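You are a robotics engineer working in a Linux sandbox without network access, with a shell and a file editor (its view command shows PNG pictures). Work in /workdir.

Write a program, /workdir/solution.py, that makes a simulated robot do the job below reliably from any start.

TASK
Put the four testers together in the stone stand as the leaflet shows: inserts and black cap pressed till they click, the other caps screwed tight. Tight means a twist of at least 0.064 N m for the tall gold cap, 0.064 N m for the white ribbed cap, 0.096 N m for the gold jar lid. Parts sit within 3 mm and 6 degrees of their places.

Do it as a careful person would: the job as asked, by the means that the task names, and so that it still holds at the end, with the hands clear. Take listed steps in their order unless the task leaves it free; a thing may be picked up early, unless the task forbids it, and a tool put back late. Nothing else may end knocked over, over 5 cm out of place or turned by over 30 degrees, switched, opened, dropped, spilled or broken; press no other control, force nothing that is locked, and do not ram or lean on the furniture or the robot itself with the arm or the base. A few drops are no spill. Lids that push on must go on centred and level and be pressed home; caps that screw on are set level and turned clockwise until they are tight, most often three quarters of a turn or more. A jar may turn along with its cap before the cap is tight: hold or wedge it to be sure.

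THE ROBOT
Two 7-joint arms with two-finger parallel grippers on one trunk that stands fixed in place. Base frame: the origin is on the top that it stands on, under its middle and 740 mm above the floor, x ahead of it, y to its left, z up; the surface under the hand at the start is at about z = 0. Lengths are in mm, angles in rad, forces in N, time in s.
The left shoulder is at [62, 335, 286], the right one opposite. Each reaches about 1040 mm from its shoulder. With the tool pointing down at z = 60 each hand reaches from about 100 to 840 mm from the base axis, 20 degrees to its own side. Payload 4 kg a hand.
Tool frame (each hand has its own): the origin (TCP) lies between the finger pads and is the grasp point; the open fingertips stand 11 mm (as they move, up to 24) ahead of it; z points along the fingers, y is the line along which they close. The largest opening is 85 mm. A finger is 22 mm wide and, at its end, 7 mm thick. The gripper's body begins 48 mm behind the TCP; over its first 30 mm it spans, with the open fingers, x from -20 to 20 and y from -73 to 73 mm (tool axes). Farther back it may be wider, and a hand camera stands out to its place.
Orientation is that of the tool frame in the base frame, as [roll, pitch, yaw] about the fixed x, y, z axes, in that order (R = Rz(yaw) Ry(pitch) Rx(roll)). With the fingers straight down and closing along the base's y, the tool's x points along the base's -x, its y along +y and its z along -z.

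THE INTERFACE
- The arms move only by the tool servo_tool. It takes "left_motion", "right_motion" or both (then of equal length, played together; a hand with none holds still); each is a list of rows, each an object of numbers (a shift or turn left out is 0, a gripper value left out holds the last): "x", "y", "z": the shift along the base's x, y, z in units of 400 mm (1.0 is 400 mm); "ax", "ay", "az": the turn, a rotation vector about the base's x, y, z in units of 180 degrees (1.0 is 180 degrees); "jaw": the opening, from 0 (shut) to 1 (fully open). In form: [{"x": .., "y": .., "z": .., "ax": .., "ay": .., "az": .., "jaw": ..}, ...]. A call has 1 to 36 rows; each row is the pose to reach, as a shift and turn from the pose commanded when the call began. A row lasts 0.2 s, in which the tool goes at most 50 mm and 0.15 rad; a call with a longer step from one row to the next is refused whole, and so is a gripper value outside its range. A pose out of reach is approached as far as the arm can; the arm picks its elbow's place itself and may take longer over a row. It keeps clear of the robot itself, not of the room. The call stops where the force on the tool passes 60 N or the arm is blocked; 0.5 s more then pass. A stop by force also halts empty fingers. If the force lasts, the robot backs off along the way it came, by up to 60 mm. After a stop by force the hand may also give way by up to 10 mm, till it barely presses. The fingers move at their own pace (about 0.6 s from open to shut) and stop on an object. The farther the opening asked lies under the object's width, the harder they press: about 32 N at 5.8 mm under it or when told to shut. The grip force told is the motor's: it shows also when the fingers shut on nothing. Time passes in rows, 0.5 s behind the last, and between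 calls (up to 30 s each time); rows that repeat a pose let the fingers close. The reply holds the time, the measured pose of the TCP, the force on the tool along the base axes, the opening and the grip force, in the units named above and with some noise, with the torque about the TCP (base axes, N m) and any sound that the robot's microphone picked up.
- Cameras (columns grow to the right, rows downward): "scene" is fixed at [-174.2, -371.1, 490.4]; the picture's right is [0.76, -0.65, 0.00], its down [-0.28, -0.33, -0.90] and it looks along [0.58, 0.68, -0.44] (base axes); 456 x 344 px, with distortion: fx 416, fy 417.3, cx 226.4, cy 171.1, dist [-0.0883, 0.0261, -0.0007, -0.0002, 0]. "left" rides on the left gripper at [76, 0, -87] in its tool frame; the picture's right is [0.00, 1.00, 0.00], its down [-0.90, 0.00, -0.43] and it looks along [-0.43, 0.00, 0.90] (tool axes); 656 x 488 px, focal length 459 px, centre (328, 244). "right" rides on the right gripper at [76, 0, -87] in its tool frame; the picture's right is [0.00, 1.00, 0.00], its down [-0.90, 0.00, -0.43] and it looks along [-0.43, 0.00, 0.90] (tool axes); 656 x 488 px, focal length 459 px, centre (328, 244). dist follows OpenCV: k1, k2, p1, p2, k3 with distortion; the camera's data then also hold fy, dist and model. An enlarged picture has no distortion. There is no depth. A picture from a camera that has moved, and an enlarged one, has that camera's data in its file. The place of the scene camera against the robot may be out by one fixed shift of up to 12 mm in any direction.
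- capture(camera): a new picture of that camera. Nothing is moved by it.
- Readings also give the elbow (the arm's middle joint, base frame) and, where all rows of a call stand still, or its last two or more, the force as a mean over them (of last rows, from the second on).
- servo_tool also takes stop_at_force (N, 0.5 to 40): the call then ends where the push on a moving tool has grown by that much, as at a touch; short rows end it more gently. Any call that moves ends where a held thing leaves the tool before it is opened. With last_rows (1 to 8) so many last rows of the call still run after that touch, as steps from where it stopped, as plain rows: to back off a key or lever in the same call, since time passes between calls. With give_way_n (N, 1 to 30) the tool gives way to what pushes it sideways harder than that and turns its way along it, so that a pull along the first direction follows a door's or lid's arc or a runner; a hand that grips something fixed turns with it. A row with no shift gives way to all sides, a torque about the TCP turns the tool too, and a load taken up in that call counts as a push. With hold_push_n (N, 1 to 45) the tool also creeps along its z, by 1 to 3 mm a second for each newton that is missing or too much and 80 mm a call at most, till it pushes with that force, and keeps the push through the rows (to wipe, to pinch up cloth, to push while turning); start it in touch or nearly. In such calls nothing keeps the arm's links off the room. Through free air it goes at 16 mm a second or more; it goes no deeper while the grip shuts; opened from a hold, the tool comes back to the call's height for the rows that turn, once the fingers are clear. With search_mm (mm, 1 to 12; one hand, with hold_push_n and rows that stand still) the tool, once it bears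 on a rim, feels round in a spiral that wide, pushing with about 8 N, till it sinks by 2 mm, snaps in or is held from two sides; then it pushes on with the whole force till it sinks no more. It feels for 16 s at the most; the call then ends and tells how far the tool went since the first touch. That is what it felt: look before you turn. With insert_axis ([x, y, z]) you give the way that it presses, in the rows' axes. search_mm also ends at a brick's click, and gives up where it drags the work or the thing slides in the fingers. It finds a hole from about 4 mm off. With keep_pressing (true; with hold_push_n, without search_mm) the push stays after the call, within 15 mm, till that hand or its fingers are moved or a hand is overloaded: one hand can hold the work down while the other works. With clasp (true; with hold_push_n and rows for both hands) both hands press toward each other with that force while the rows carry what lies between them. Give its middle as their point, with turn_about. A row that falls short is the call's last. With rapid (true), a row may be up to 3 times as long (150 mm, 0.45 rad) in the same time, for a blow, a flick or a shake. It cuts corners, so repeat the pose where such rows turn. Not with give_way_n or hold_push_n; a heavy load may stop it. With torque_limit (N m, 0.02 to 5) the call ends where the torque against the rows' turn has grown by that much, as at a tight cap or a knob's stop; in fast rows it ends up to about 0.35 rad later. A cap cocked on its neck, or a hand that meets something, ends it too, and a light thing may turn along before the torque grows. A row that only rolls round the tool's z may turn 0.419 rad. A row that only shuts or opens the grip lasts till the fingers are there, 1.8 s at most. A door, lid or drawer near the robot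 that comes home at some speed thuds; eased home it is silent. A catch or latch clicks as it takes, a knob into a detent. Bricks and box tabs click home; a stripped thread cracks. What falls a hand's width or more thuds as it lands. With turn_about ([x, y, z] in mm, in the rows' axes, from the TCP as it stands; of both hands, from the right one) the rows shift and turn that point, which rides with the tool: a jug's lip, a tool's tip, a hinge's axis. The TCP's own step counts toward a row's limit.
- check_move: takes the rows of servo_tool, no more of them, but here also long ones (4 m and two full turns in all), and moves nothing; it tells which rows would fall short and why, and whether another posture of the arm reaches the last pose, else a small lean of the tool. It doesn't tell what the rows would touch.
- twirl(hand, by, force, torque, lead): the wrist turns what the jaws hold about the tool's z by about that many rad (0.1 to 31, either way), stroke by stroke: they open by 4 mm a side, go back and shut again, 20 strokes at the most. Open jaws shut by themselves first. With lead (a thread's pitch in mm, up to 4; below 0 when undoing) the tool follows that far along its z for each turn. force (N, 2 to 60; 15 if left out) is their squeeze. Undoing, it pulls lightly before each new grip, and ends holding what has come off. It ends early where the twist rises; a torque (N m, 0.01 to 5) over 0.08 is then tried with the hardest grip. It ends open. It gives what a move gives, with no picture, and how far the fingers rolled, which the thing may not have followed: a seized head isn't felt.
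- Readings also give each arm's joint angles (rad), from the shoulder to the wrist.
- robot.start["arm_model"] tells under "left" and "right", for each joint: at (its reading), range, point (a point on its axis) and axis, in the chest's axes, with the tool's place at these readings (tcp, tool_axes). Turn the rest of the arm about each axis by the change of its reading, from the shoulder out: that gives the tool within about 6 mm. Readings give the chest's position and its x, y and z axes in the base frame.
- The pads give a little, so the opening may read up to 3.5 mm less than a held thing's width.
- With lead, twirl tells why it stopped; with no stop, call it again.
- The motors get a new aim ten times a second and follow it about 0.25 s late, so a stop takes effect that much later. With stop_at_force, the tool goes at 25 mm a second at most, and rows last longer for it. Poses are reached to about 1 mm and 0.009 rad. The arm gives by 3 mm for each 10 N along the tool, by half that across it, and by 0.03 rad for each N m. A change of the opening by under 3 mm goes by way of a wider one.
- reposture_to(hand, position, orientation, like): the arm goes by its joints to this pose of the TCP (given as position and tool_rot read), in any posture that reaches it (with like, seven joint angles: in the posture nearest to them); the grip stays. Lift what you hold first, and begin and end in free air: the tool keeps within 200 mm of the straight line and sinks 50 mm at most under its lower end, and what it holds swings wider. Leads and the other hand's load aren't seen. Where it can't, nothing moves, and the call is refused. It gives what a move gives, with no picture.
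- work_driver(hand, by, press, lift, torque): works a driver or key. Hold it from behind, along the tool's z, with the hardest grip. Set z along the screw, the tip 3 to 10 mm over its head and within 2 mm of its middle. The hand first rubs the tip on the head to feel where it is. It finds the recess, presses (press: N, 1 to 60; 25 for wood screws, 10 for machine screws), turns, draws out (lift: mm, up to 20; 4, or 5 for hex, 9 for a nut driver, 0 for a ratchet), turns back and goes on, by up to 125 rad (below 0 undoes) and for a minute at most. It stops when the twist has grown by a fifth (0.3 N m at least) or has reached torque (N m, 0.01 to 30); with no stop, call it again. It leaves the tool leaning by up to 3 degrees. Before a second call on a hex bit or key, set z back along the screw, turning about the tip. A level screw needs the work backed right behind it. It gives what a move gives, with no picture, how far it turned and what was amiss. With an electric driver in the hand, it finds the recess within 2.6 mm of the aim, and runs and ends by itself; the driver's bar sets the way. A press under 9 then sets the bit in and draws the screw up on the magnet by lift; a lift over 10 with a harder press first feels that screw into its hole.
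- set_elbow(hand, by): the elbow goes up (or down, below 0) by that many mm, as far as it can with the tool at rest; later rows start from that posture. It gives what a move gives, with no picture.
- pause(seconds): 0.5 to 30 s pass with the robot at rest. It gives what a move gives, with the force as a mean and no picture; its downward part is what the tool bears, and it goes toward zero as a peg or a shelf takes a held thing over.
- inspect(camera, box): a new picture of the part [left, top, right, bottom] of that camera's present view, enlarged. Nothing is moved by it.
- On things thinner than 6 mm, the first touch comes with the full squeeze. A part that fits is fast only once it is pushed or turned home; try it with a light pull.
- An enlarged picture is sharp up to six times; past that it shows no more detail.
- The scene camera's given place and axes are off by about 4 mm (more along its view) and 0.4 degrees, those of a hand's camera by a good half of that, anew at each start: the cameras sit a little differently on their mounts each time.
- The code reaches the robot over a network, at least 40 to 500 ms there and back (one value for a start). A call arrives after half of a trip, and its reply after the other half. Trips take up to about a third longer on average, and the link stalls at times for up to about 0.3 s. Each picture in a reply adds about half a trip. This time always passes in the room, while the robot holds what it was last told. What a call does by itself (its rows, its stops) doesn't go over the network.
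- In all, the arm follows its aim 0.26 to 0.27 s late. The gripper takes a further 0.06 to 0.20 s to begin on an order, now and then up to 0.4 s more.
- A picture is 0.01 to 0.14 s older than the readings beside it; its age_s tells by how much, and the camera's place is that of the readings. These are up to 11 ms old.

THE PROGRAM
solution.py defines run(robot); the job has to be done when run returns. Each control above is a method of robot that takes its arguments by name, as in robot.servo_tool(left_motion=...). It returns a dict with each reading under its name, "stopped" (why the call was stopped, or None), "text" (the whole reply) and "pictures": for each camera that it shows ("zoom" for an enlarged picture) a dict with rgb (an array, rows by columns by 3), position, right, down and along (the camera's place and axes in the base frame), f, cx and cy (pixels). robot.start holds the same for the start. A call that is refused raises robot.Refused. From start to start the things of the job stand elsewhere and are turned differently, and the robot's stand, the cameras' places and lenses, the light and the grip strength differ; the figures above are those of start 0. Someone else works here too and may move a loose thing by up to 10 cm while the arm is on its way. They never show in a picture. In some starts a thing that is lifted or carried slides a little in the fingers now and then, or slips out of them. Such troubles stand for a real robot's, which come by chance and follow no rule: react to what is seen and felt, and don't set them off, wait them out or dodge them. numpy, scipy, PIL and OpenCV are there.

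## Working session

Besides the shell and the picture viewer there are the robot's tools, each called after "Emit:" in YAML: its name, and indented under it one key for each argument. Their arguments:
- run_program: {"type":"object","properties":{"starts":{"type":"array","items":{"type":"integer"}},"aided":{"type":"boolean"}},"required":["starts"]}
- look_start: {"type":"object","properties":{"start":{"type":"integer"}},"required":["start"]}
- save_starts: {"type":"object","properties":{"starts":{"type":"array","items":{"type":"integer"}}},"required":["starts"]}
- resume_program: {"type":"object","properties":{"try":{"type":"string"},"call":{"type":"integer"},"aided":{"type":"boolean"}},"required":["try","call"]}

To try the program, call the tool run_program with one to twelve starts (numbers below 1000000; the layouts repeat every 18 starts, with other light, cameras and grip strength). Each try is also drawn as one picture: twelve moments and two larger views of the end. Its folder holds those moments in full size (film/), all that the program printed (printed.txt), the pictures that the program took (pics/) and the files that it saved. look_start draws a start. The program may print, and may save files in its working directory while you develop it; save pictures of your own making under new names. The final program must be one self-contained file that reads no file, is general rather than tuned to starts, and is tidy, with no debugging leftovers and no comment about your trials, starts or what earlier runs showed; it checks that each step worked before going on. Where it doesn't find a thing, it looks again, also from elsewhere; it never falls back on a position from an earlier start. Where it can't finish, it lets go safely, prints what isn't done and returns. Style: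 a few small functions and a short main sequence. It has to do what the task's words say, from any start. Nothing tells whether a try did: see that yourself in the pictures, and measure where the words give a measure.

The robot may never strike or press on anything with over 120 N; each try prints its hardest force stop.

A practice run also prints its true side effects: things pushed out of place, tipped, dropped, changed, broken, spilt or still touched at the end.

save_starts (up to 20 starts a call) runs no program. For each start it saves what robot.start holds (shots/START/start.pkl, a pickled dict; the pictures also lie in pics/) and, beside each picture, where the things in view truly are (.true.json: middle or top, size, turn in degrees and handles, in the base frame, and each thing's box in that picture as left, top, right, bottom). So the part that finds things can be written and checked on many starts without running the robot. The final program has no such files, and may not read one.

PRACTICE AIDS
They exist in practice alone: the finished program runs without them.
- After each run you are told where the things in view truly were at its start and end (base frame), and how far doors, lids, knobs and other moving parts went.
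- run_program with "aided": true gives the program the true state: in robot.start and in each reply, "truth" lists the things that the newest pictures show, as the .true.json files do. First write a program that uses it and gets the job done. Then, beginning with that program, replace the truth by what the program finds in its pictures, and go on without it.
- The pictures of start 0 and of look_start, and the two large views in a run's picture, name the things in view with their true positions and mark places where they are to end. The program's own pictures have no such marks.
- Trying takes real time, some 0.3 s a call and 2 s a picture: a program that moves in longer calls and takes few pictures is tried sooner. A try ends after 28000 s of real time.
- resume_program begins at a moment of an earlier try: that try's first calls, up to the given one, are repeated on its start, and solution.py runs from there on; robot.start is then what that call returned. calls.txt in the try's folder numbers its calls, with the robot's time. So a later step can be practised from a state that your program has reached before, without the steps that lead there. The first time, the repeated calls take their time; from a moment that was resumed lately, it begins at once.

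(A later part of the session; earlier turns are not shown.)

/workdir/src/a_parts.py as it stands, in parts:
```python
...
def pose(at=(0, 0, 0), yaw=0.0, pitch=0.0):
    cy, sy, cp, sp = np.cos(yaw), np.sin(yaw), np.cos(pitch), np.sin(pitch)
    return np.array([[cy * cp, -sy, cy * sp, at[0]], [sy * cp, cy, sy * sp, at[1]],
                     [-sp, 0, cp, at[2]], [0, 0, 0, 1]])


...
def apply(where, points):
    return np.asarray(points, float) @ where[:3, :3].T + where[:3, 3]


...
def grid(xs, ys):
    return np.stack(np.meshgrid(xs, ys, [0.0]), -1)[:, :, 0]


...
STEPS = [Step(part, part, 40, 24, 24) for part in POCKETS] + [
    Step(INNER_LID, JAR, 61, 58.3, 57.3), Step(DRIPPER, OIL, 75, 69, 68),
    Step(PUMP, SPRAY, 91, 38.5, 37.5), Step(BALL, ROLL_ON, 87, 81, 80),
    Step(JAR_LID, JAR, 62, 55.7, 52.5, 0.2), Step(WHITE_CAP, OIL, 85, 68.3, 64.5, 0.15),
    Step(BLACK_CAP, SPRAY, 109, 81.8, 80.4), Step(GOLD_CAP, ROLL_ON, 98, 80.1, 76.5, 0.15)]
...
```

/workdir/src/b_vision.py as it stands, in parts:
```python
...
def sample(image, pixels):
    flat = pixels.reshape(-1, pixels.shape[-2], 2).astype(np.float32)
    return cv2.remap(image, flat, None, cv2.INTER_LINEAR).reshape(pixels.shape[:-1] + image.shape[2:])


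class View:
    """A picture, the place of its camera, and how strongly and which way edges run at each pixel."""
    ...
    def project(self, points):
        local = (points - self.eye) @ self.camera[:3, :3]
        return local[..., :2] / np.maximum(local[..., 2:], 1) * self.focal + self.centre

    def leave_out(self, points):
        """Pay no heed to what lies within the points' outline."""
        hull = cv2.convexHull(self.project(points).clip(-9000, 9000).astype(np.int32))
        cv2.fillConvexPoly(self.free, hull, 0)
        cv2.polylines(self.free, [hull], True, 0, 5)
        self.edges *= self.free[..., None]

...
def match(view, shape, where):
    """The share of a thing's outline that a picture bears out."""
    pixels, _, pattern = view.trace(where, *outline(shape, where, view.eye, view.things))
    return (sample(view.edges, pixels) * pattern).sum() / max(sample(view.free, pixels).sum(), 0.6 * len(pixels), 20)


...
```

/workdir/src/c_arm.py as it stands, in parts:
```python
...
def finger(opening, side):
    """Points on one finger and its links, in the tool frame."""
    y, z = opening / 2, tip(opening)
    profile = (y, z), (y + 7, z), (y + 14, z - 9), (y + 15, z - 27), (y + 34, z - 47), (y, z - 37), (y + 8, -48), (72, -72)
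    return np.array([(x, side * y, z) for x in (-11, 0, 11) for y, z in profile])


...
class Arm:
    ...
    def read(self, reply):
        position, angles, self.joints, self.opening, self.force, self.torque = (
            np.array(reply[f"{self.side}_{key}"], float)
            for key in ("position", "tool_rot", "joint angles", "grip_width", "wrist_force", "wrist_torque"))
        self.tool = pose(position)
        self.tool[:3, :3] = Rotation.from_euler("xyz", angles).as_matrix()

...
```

```bash
cd /workdir/runs; grep -B7 -A16 "TROUBLE red dripper the" 012_start22/log.txt | cut -c1-220 | grep -v "repost 0.*w=22"; grep -B7 "TROUBLE gold jar" 012_start26/log.txt | cut -c1-200; grep -h "^DONE" 012_*/log.txt | sort | uniq -c; grep -h "search_mm" 012_*/log.txt | cut -c1-400
```

```text
  #196 l servo_ 6 t=319.7 p=[401.9, 167.2, 136.3] F=[-0.2, 0.2, -0.5] Tz=0.01 yaw=1.574 w=12.4 g=36.0   
  #197 l servo_ 2 t=320.8 p=[400.5, 168.7, 189.6] F=[0.5, 0.0, -0.1] Tz=-0.01 yaw=1.574 w=12.4 g=35.8   
  #198 l repost 0 t=329.2 p=[275.9, 155.6, 189.6] F=[0.1, 0.3, 0.2] Tz=0.0 yaw=-1.311 w=12.0 g=36.0   
  #199 l servo_ 3 t=330.5 p=[275.9, 155.5, 132.9] F=[-0.2, 0.3, 0.3] Tz=0.03 yaw=-1.311 w=12.0 g=35.6   
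HAND red dripper like=-0.10 [-0.85 -0.5   2.7 ] 2.8622862073016906 ([276.0, 157.0, 107.0], 92.0, 3, [97.0, 118.0])
  #201 l servo_ 7 t=333.0 p=[276.2, 155.8, 192.7] F=[-0.4, -0.6, -0.2] Tz=-0.02 yaw=-1.311 w=12.0 g=36.1   
  #202 l repost 0 t=340.8 p=[165.4, -67.5, 194.1] F=[-0.3, -0.4, 0.0] Tz=-0.02 yaw=0.665 w=0.0 g=26.9  stopped (left hand): the held thing left the tool {'heard': 'thud'}
TROUBLE red dripper the arm didn't get to its place (stopped (left hand): the held thing left the tool; the commanded pose is now the measured one)
  #203 l servo_ 1 t=341.9 p=[165.4, -67.4, 194.2] F=[-0.4, 0.1, 0.4] Tz=0.01 yaw=0.665 w=22.4 g=0.1   
  #204 l servo_ 3 t=343.1 p=[163.4, -68.2, 276.7] F=[-0.1, 0.0, 0.0] Tz=0.01 yaw=0.665 w=22.4 g=0.1   
STEP red dripper 343.1
  #205 l servo_ 2 t=344.3 p=[164.2, -68.6, 322.1] F=[-0.5, -0.4, -0.5] Tz=0.0 yaw=0.665 w=22.4 g=0.1   
  #211 l servo_ 1 t=356.6 p=[188.4, 402.5, 315.4] F=[-0.7, 0.5, 0.6] Tz=-0.01 yaw=0.787 w=22.4 g=0.1   
  #216 l servo_ 1 t=363.5 p=[264.8, 191.1, 320.2] F=[0.1, 0.5, 0.2] Tz=-0.01 yaw=-0.787 w=22.4 g=0.0   
REFOUND {'name': 'red dripper', 'centre': [321.0, -114.0, 7.0], 'size': [15.0, 15.0, 20.0], 'yaw': -105.0, 'tilt': 100, 'foot_top_z': [-5.0, 19.0]}
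  #225 l repost 0 t=380.6 p=[455.3, 3.4, 208.5] F=[0.1, -1.1, -0.3] Tz=0.01 yaw=-0.274 w=23.6 g=0.2   
  #226 l servo_ 4 t=382.0 p=[455.2, 3.5, 122.7] F=[0.8, 0.0, -0.1] Tz=0.03 yaw=-0.274 w=23.6 g=0.2   
  #227 l servo_ 1 t=383.2 p=[455.2, 3.6, 122.6] F=[0.3, 0.6, -1.3] Tz=0.01 yaw=-0.283 w=51.6 g=0.0   
LOOK gold jar lid [441.    8.   10.5] [ 0.   -0.01 -0.  ] ([441.0, 8.0, 11.0], 134.0, 0, [0.0, 21.0])
  #229 l servo_ 3 t=384.7 p=[450.3, 5.6, 75.7] F=[0.3, -0.5, 0.2] Tz=0.0 yaw=-0.283 w=51.6 g=0.1   
  #230 l servo_ 10 t=387.3 p=[442.1, 7.4, 28.6] F=[-0.2, 0.7, 0.0] Tz=0.03 yaw=-0.283 w=51.6 g=0.0 {'stop_at_force': 5}  
  #231 l servo_ 1 t=388.7 p=[442.5, 7.1, 28.8] F=[-0.3, 0.4, -0.4] Tz=-0.02 yaw=-0.283 w=0.0 g=23.9   
TROUBLE gold jar lid the fingers didn't get hold of it
      5 DONE black cap 1
      6 DONE cream jar 0
      6 DONE gold jar lid 0
      6 DONE inner lid 1
      6 DONE oil bottle 0
      5 DONE red dripper 1
      6 DONE roll-on bottle 0
      6 DONE roller ball 1
      6 DONE spray bottle 0
      5 DONE spray pump 1
      6 DONE tall gold cap 0
      5 DONE white ribbed cap 0
  #165 l servo_ 3 t=270.4 p=[275.6, 261.8, 78.3] F=[0.5, -0.3, 0.7] Tz=0.0 yaw=-1.55 w=21.8 g=35.8 {'hold_push_n': 9, 'search_mm': 4, 'insert_axis': [0, 0, -1]} stopped in row 3 (left hand): it sank and bears again, or is held from two sides {'the left tool went since the first touch': [-0.9, -1.6, 0.2]}
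  #146 l servo_ 3 t=235.7 p=[276.5, 160.6, 81.2] F=[-0.9, -0.6, 0.8] Tz=-0.02 yaw=-1.569 w=26.1 g=42.4 {'hold_push_n': 9, 'search_mm': 4, 'insert_axis': [0, 0, -1]} stopped in row 3 (left hand): it sank and bears again, or is held from two sides {'the left tool went since the first touch': [0.8, 0.8, 0.0]}
  #305 l servo_ 3 t=589.9 p=[274.8, 97.5, 84.5] F=[1.3, 0.2, 0.5] Tz=0.01 yaw=-1.566 w=41.6 g=26.9 {'hold_push_n': 9, 'search_mm': 4, 'insert_axis': [0, 0, -1]} stopped in row 3 (left hand): it sank and bears again, or is held from two sides {'the left tool went since the first touch': [-1.3, -0.5, 0.4]}
```

```bash
cd /workdir/runs; grep -h "heard" 012_*/log.txt 011_*/log.txt | grep -o "'heard': '[^']*'" | sort | uniq -c; for s in 22 23 24 25 26 27; do python3 - $s <<'E'
import sys,re,collections
s=sys.argv[1]; m=collections.defaultdict(list); g=0
for l in open(f'012_start{s}/log.txt'):
    if ' g=' in l: g=max(g,float(re.search(r' g=([\d.]+)',l)[1]))
    r=re.match(r'PROBE (\D+) [\d.]+ \S+ \[(.*)\]',l)
    if r: m[r[1]].append(float(r[2].split()[2]))
print(s,g,{k:max(v) for k,v in m.items()})
E
done; grep -h "^LOOK.*\(gold\|white\)" 012_start22/log.txt | cut -c1-140; grep -B3 -A4 "search_mm" 012_start2[46]/log.txt | cut -c1-230
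```

```text
     39 'heard': 'snap'
      1 'heard': 'thud'
22 36.6 {'gold jar lid': 0.8, 'tall gold cap': 0.34}
23 31.6 {}
24 43.6 {}
25 27.5 {}
26 30.5 {'gold jar lid': 0.68, 'white ribbed cap': 0.37, 'tall gold cap': 0.29}
27 32.4 {}
LOOK gold jar lid [244.  -28.   10.5] [ 0.31  0.17 -0.  ] ([244.0, -28.0, 11.0], -60.0, 0, [0.0, 21.0])
LOOK gold jar lid [275.46 100.22  66.2 ] [ 0.14  0.01 -0.  ] ([275.0, 100.0, 66.0], 150.0, 0, [56.0, 77.0])
LOOK gold jar lid [275.6  100.23  66.2 ] [ 0.12  0.49 -0.  ] ([275.0, 100.0, 66.0], 150.0, 0, [56.0, 77.0])
LOOK tall gold cap [362.   44.   14.5] [ 0.68 -0.45  0.  ] ([362.0, 44.0, 15.0], 175.0, 0, [0.0, 29.0])
LOOK tall gold cap [363.   43.   14.5] [0.34 0.17 0.  ] ([363.0, 43.0, 15.0], 175.0, 0, [0.0, 29.0])
LOOK tall gold cap [364.   43.   14.5] [ 0.16 -0.24  0.  ] ([364.0, 43.0, 15.0], 175.0, 0, [0.0, 29.0])
LOOK tall gold cap [276.32 268.22  94.6 ] [-0.    0.15  0.  ] ([276.0, 268.0, 95.0], 120.0, 0, [80.0, 109.0])
LOOK tall gold cap [276.32 268.37  94.6 ] [0.04 0.5  0.  ] ([276.0, 268.0, 95.0], 120.0, 0, [80.0, 109.0])
LOOK gold jar lid [275.72 100.72  66.2 ] [ 0.91 -1.77 -0.  ] ([276.0, 100.0, 63.0], 62.0, 0, [53.0, 74.0])
LOOK gold jar lid [276.63  98.95  66.2 ] [-1.73  0.05 -0.  ] ([276.0, 100.0, 63.0], 59.0, 0, [53.0, 74.0])
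LOOK tall gold cap [276.35 268.87  94.6 ] [-0.28 -3.13 -0.  ] ([276.0, 268.0, 91.0], -59.0, 0, [77.0, 106.0])
LOOK tall gold cap [276.08 265.73  94.6 ] [-1.3   0.72 -0.  ] ([276.0, 268.0, 91.0], -63.0, 0, [77.0, 106.0])
012_start24/log.txt-HAND spray bottle like=0.07 [0.38 0.42 1.76] 1.94347231474928 ([275.0, 163.0, 96.0], 180.0, 2, [62.0, 130.0])
012_start24/log.txt-  #144 l servo_ 6 t=226.0 p=[275.8, 160.7, 99.6] F=[-0.2, -1.0, 0.0] Tz=0.0 yaw=-1.574 w=26.1 g=43.4   
012_start24/log.txt-  #145 l servo_ 11 t=228.3 p=[275.5, 159.5, 81.1] F=[0.8, -0.9, 1.1] Tz=0.02 yaw=-1.572 w=26.1 g=42.6 {'stop_at_force': 6} stopped in row 8 (left hand): FORCE 
012_start24/log.txt:  #146 l servo_ 3 t=235.7 p=[276.5, 160.6, 81.2] F=[-0.9, -0.6, 0.8] Tz=-0.02 yaw=-1.569 w=26.1 g=42.4 {'hold_push_n': 9, 'search_mm': 4, 'insert_axis': [0, 0, -1]} stopped in row 3 (left hand): it sank and bea
012_start24/log.txt-  #147 l servo_ 1 t=236.7 p=[276.6, 160.7, 81.1] F=[-0.8, -0.6, 0.7] Tz=-0.02 yaw=-1.569 w=36.1 g=0.1   
012_start24/log.txt-  #148 l servo_ 4 t=238.1 p=[277.3, 149.8, 175.5] F=[0.5, 0.2, 0.5] Tz=-0.02 yaw=-1.569 w=36.1 g=0.0   
012_start24/log.txt-LOOK spray bottle [275.95 162.05  57.5 ] [ 0.56  0.99 -0.  ] ([276.0, 163.0, 58.0], -180.0, 0, [24.0, 91.0])
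012_start24/log.txt-DONE spray bottle 0
```

View /workdir/runs/012_start22/film.png

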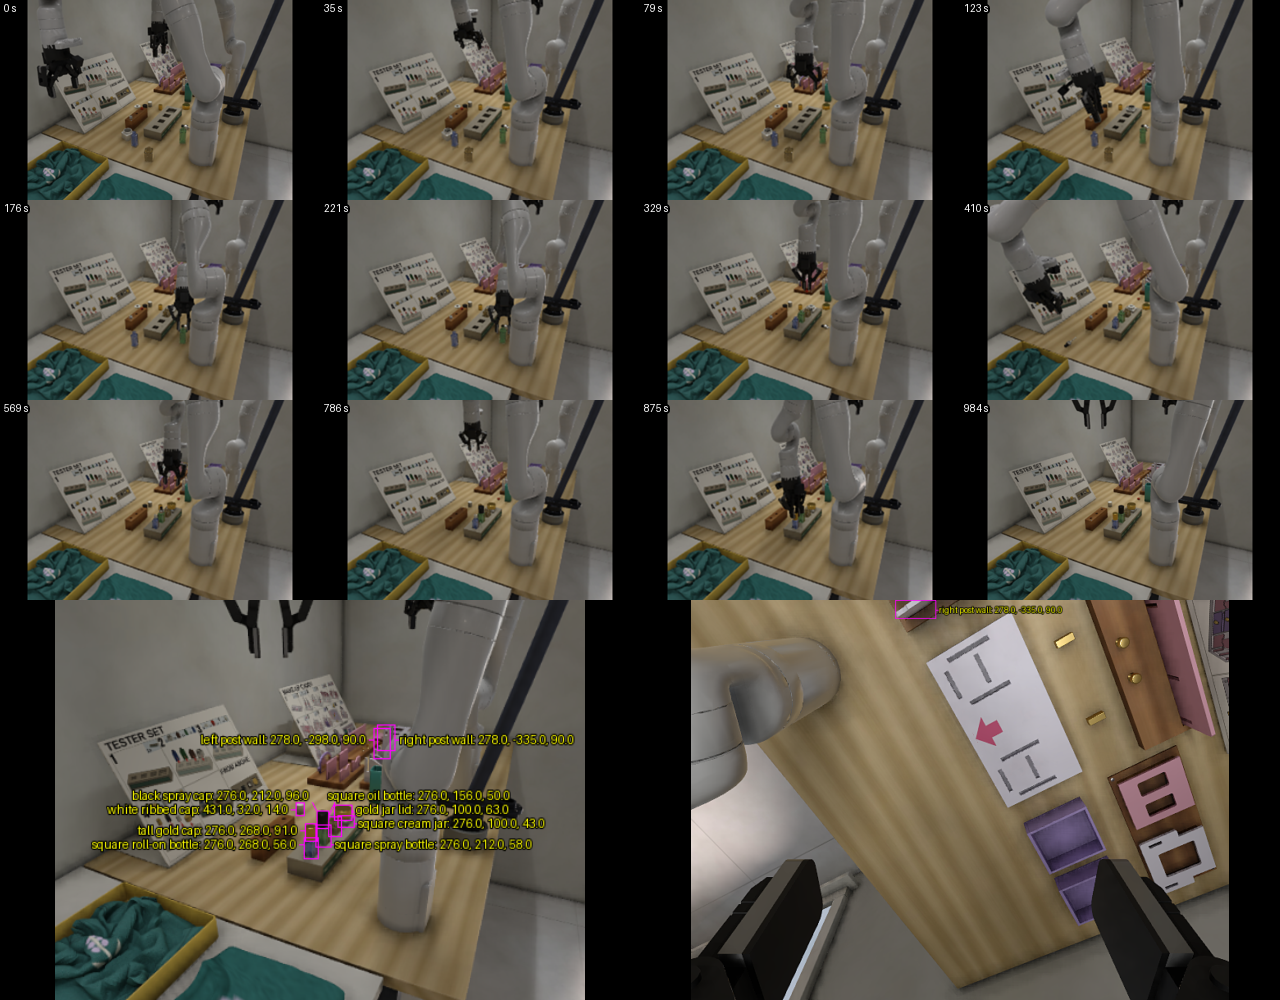

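```bash
cd /workdir; cat > dev/lib.py <<'E'
import sys,glob,pickle,time,os
exec(''.join(open(f).read() for f in sorted(glob.glob('/workdir/src/[a-z]_*.py'))))
os.chdir('/workdir/tmp'); exec(open('/workdir/dev/hook.py').read()); os.chdir('/workdir')
BY={s.part.name:s.part for s in STEPS}
def tool_of(r,side):
    T=pose(r[side+'_position']); T[:3,:3]=Rotation.from_euler('xyz',r[side+'_tool_rot']).as_matrix(); return T
def mkview(shot,lens,side='left'):
    T=tool_of(shot[1],side); v=View(shot[0],T,lens)
    for s in (-1,1): v.leave_out(apply(T,finger(shot[1][side+'_grip_width'],s)))
    return v
def load(d):
    sh,tags=pickle.load(open(d+'/shots.pkl','rb'))
    lens=[t for t in tags.values() if t[0]=='cal'][0][1]
    tr={t['name']:t for k,g in tags.items() if g[0]=='survey' for t in sh[k][2]}
    t=tr['red dripper']; stand=pose((t['centre'][0]-125,t['centre'][1]+13,0))
    return sh,tags,lens,tr,stand
def rgb(c): return (255*((np.exp(c)-15).clip(0,255)/255.)**.8).astype(np.uint8)[...,::-1]
RUNS=sorted(glob.glob('runs/01[12]_start*'))
E
cat > dev/t_ortho.py <<'E'
exec(open('/workdir/dev/lib.py').read())
ims=[];hs=[]
for d in RUNS:
    sh,tags,lens,tr,stand=load(d)
    views=[mkview(sh[k],lens) for k,t in tags.items() if t[0]=='survey']
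    G=grid(np.arange(-400,400,2.),np.arange(-480,480,2.))+stand[:3,3]
    C=[];W=[]
    for v in views:
        p=v.project(G); C.append(sample(v.colour,p)); W.append(sample(v.free,p)>.99)
    C=np.array(C);W=np.array(W); C[~W]=np.nan
    import warnings; warnings.simplefilter('ignore')
    im=rgb(np.nan_to_num(np.nanmedian(C,0),nan=2.8)).copy(); cv2.putText(im,d[-2:],(4,16),0,.6,(0,255,255),1); ims.append(im)
    hs.append(sh[[k for k,t in tags.items() if t[0]=='high'][0]][0]['rgb'][...,::-1])
ims.append(0*ims[0])
cv2.imwrite('tmp/m.png',np.vstack([np.hstack(ims[i:i+5]) for i in (0,5)]))
cv2.imwrite('tmp/m2.png',np.vstack([np.hstack(hs[i:i+3]) for i in (0,3,6)]))
E
export OMP_NUM_THREADS=1; python3 dev/t_ortho.py
```

```text
(no output)
```

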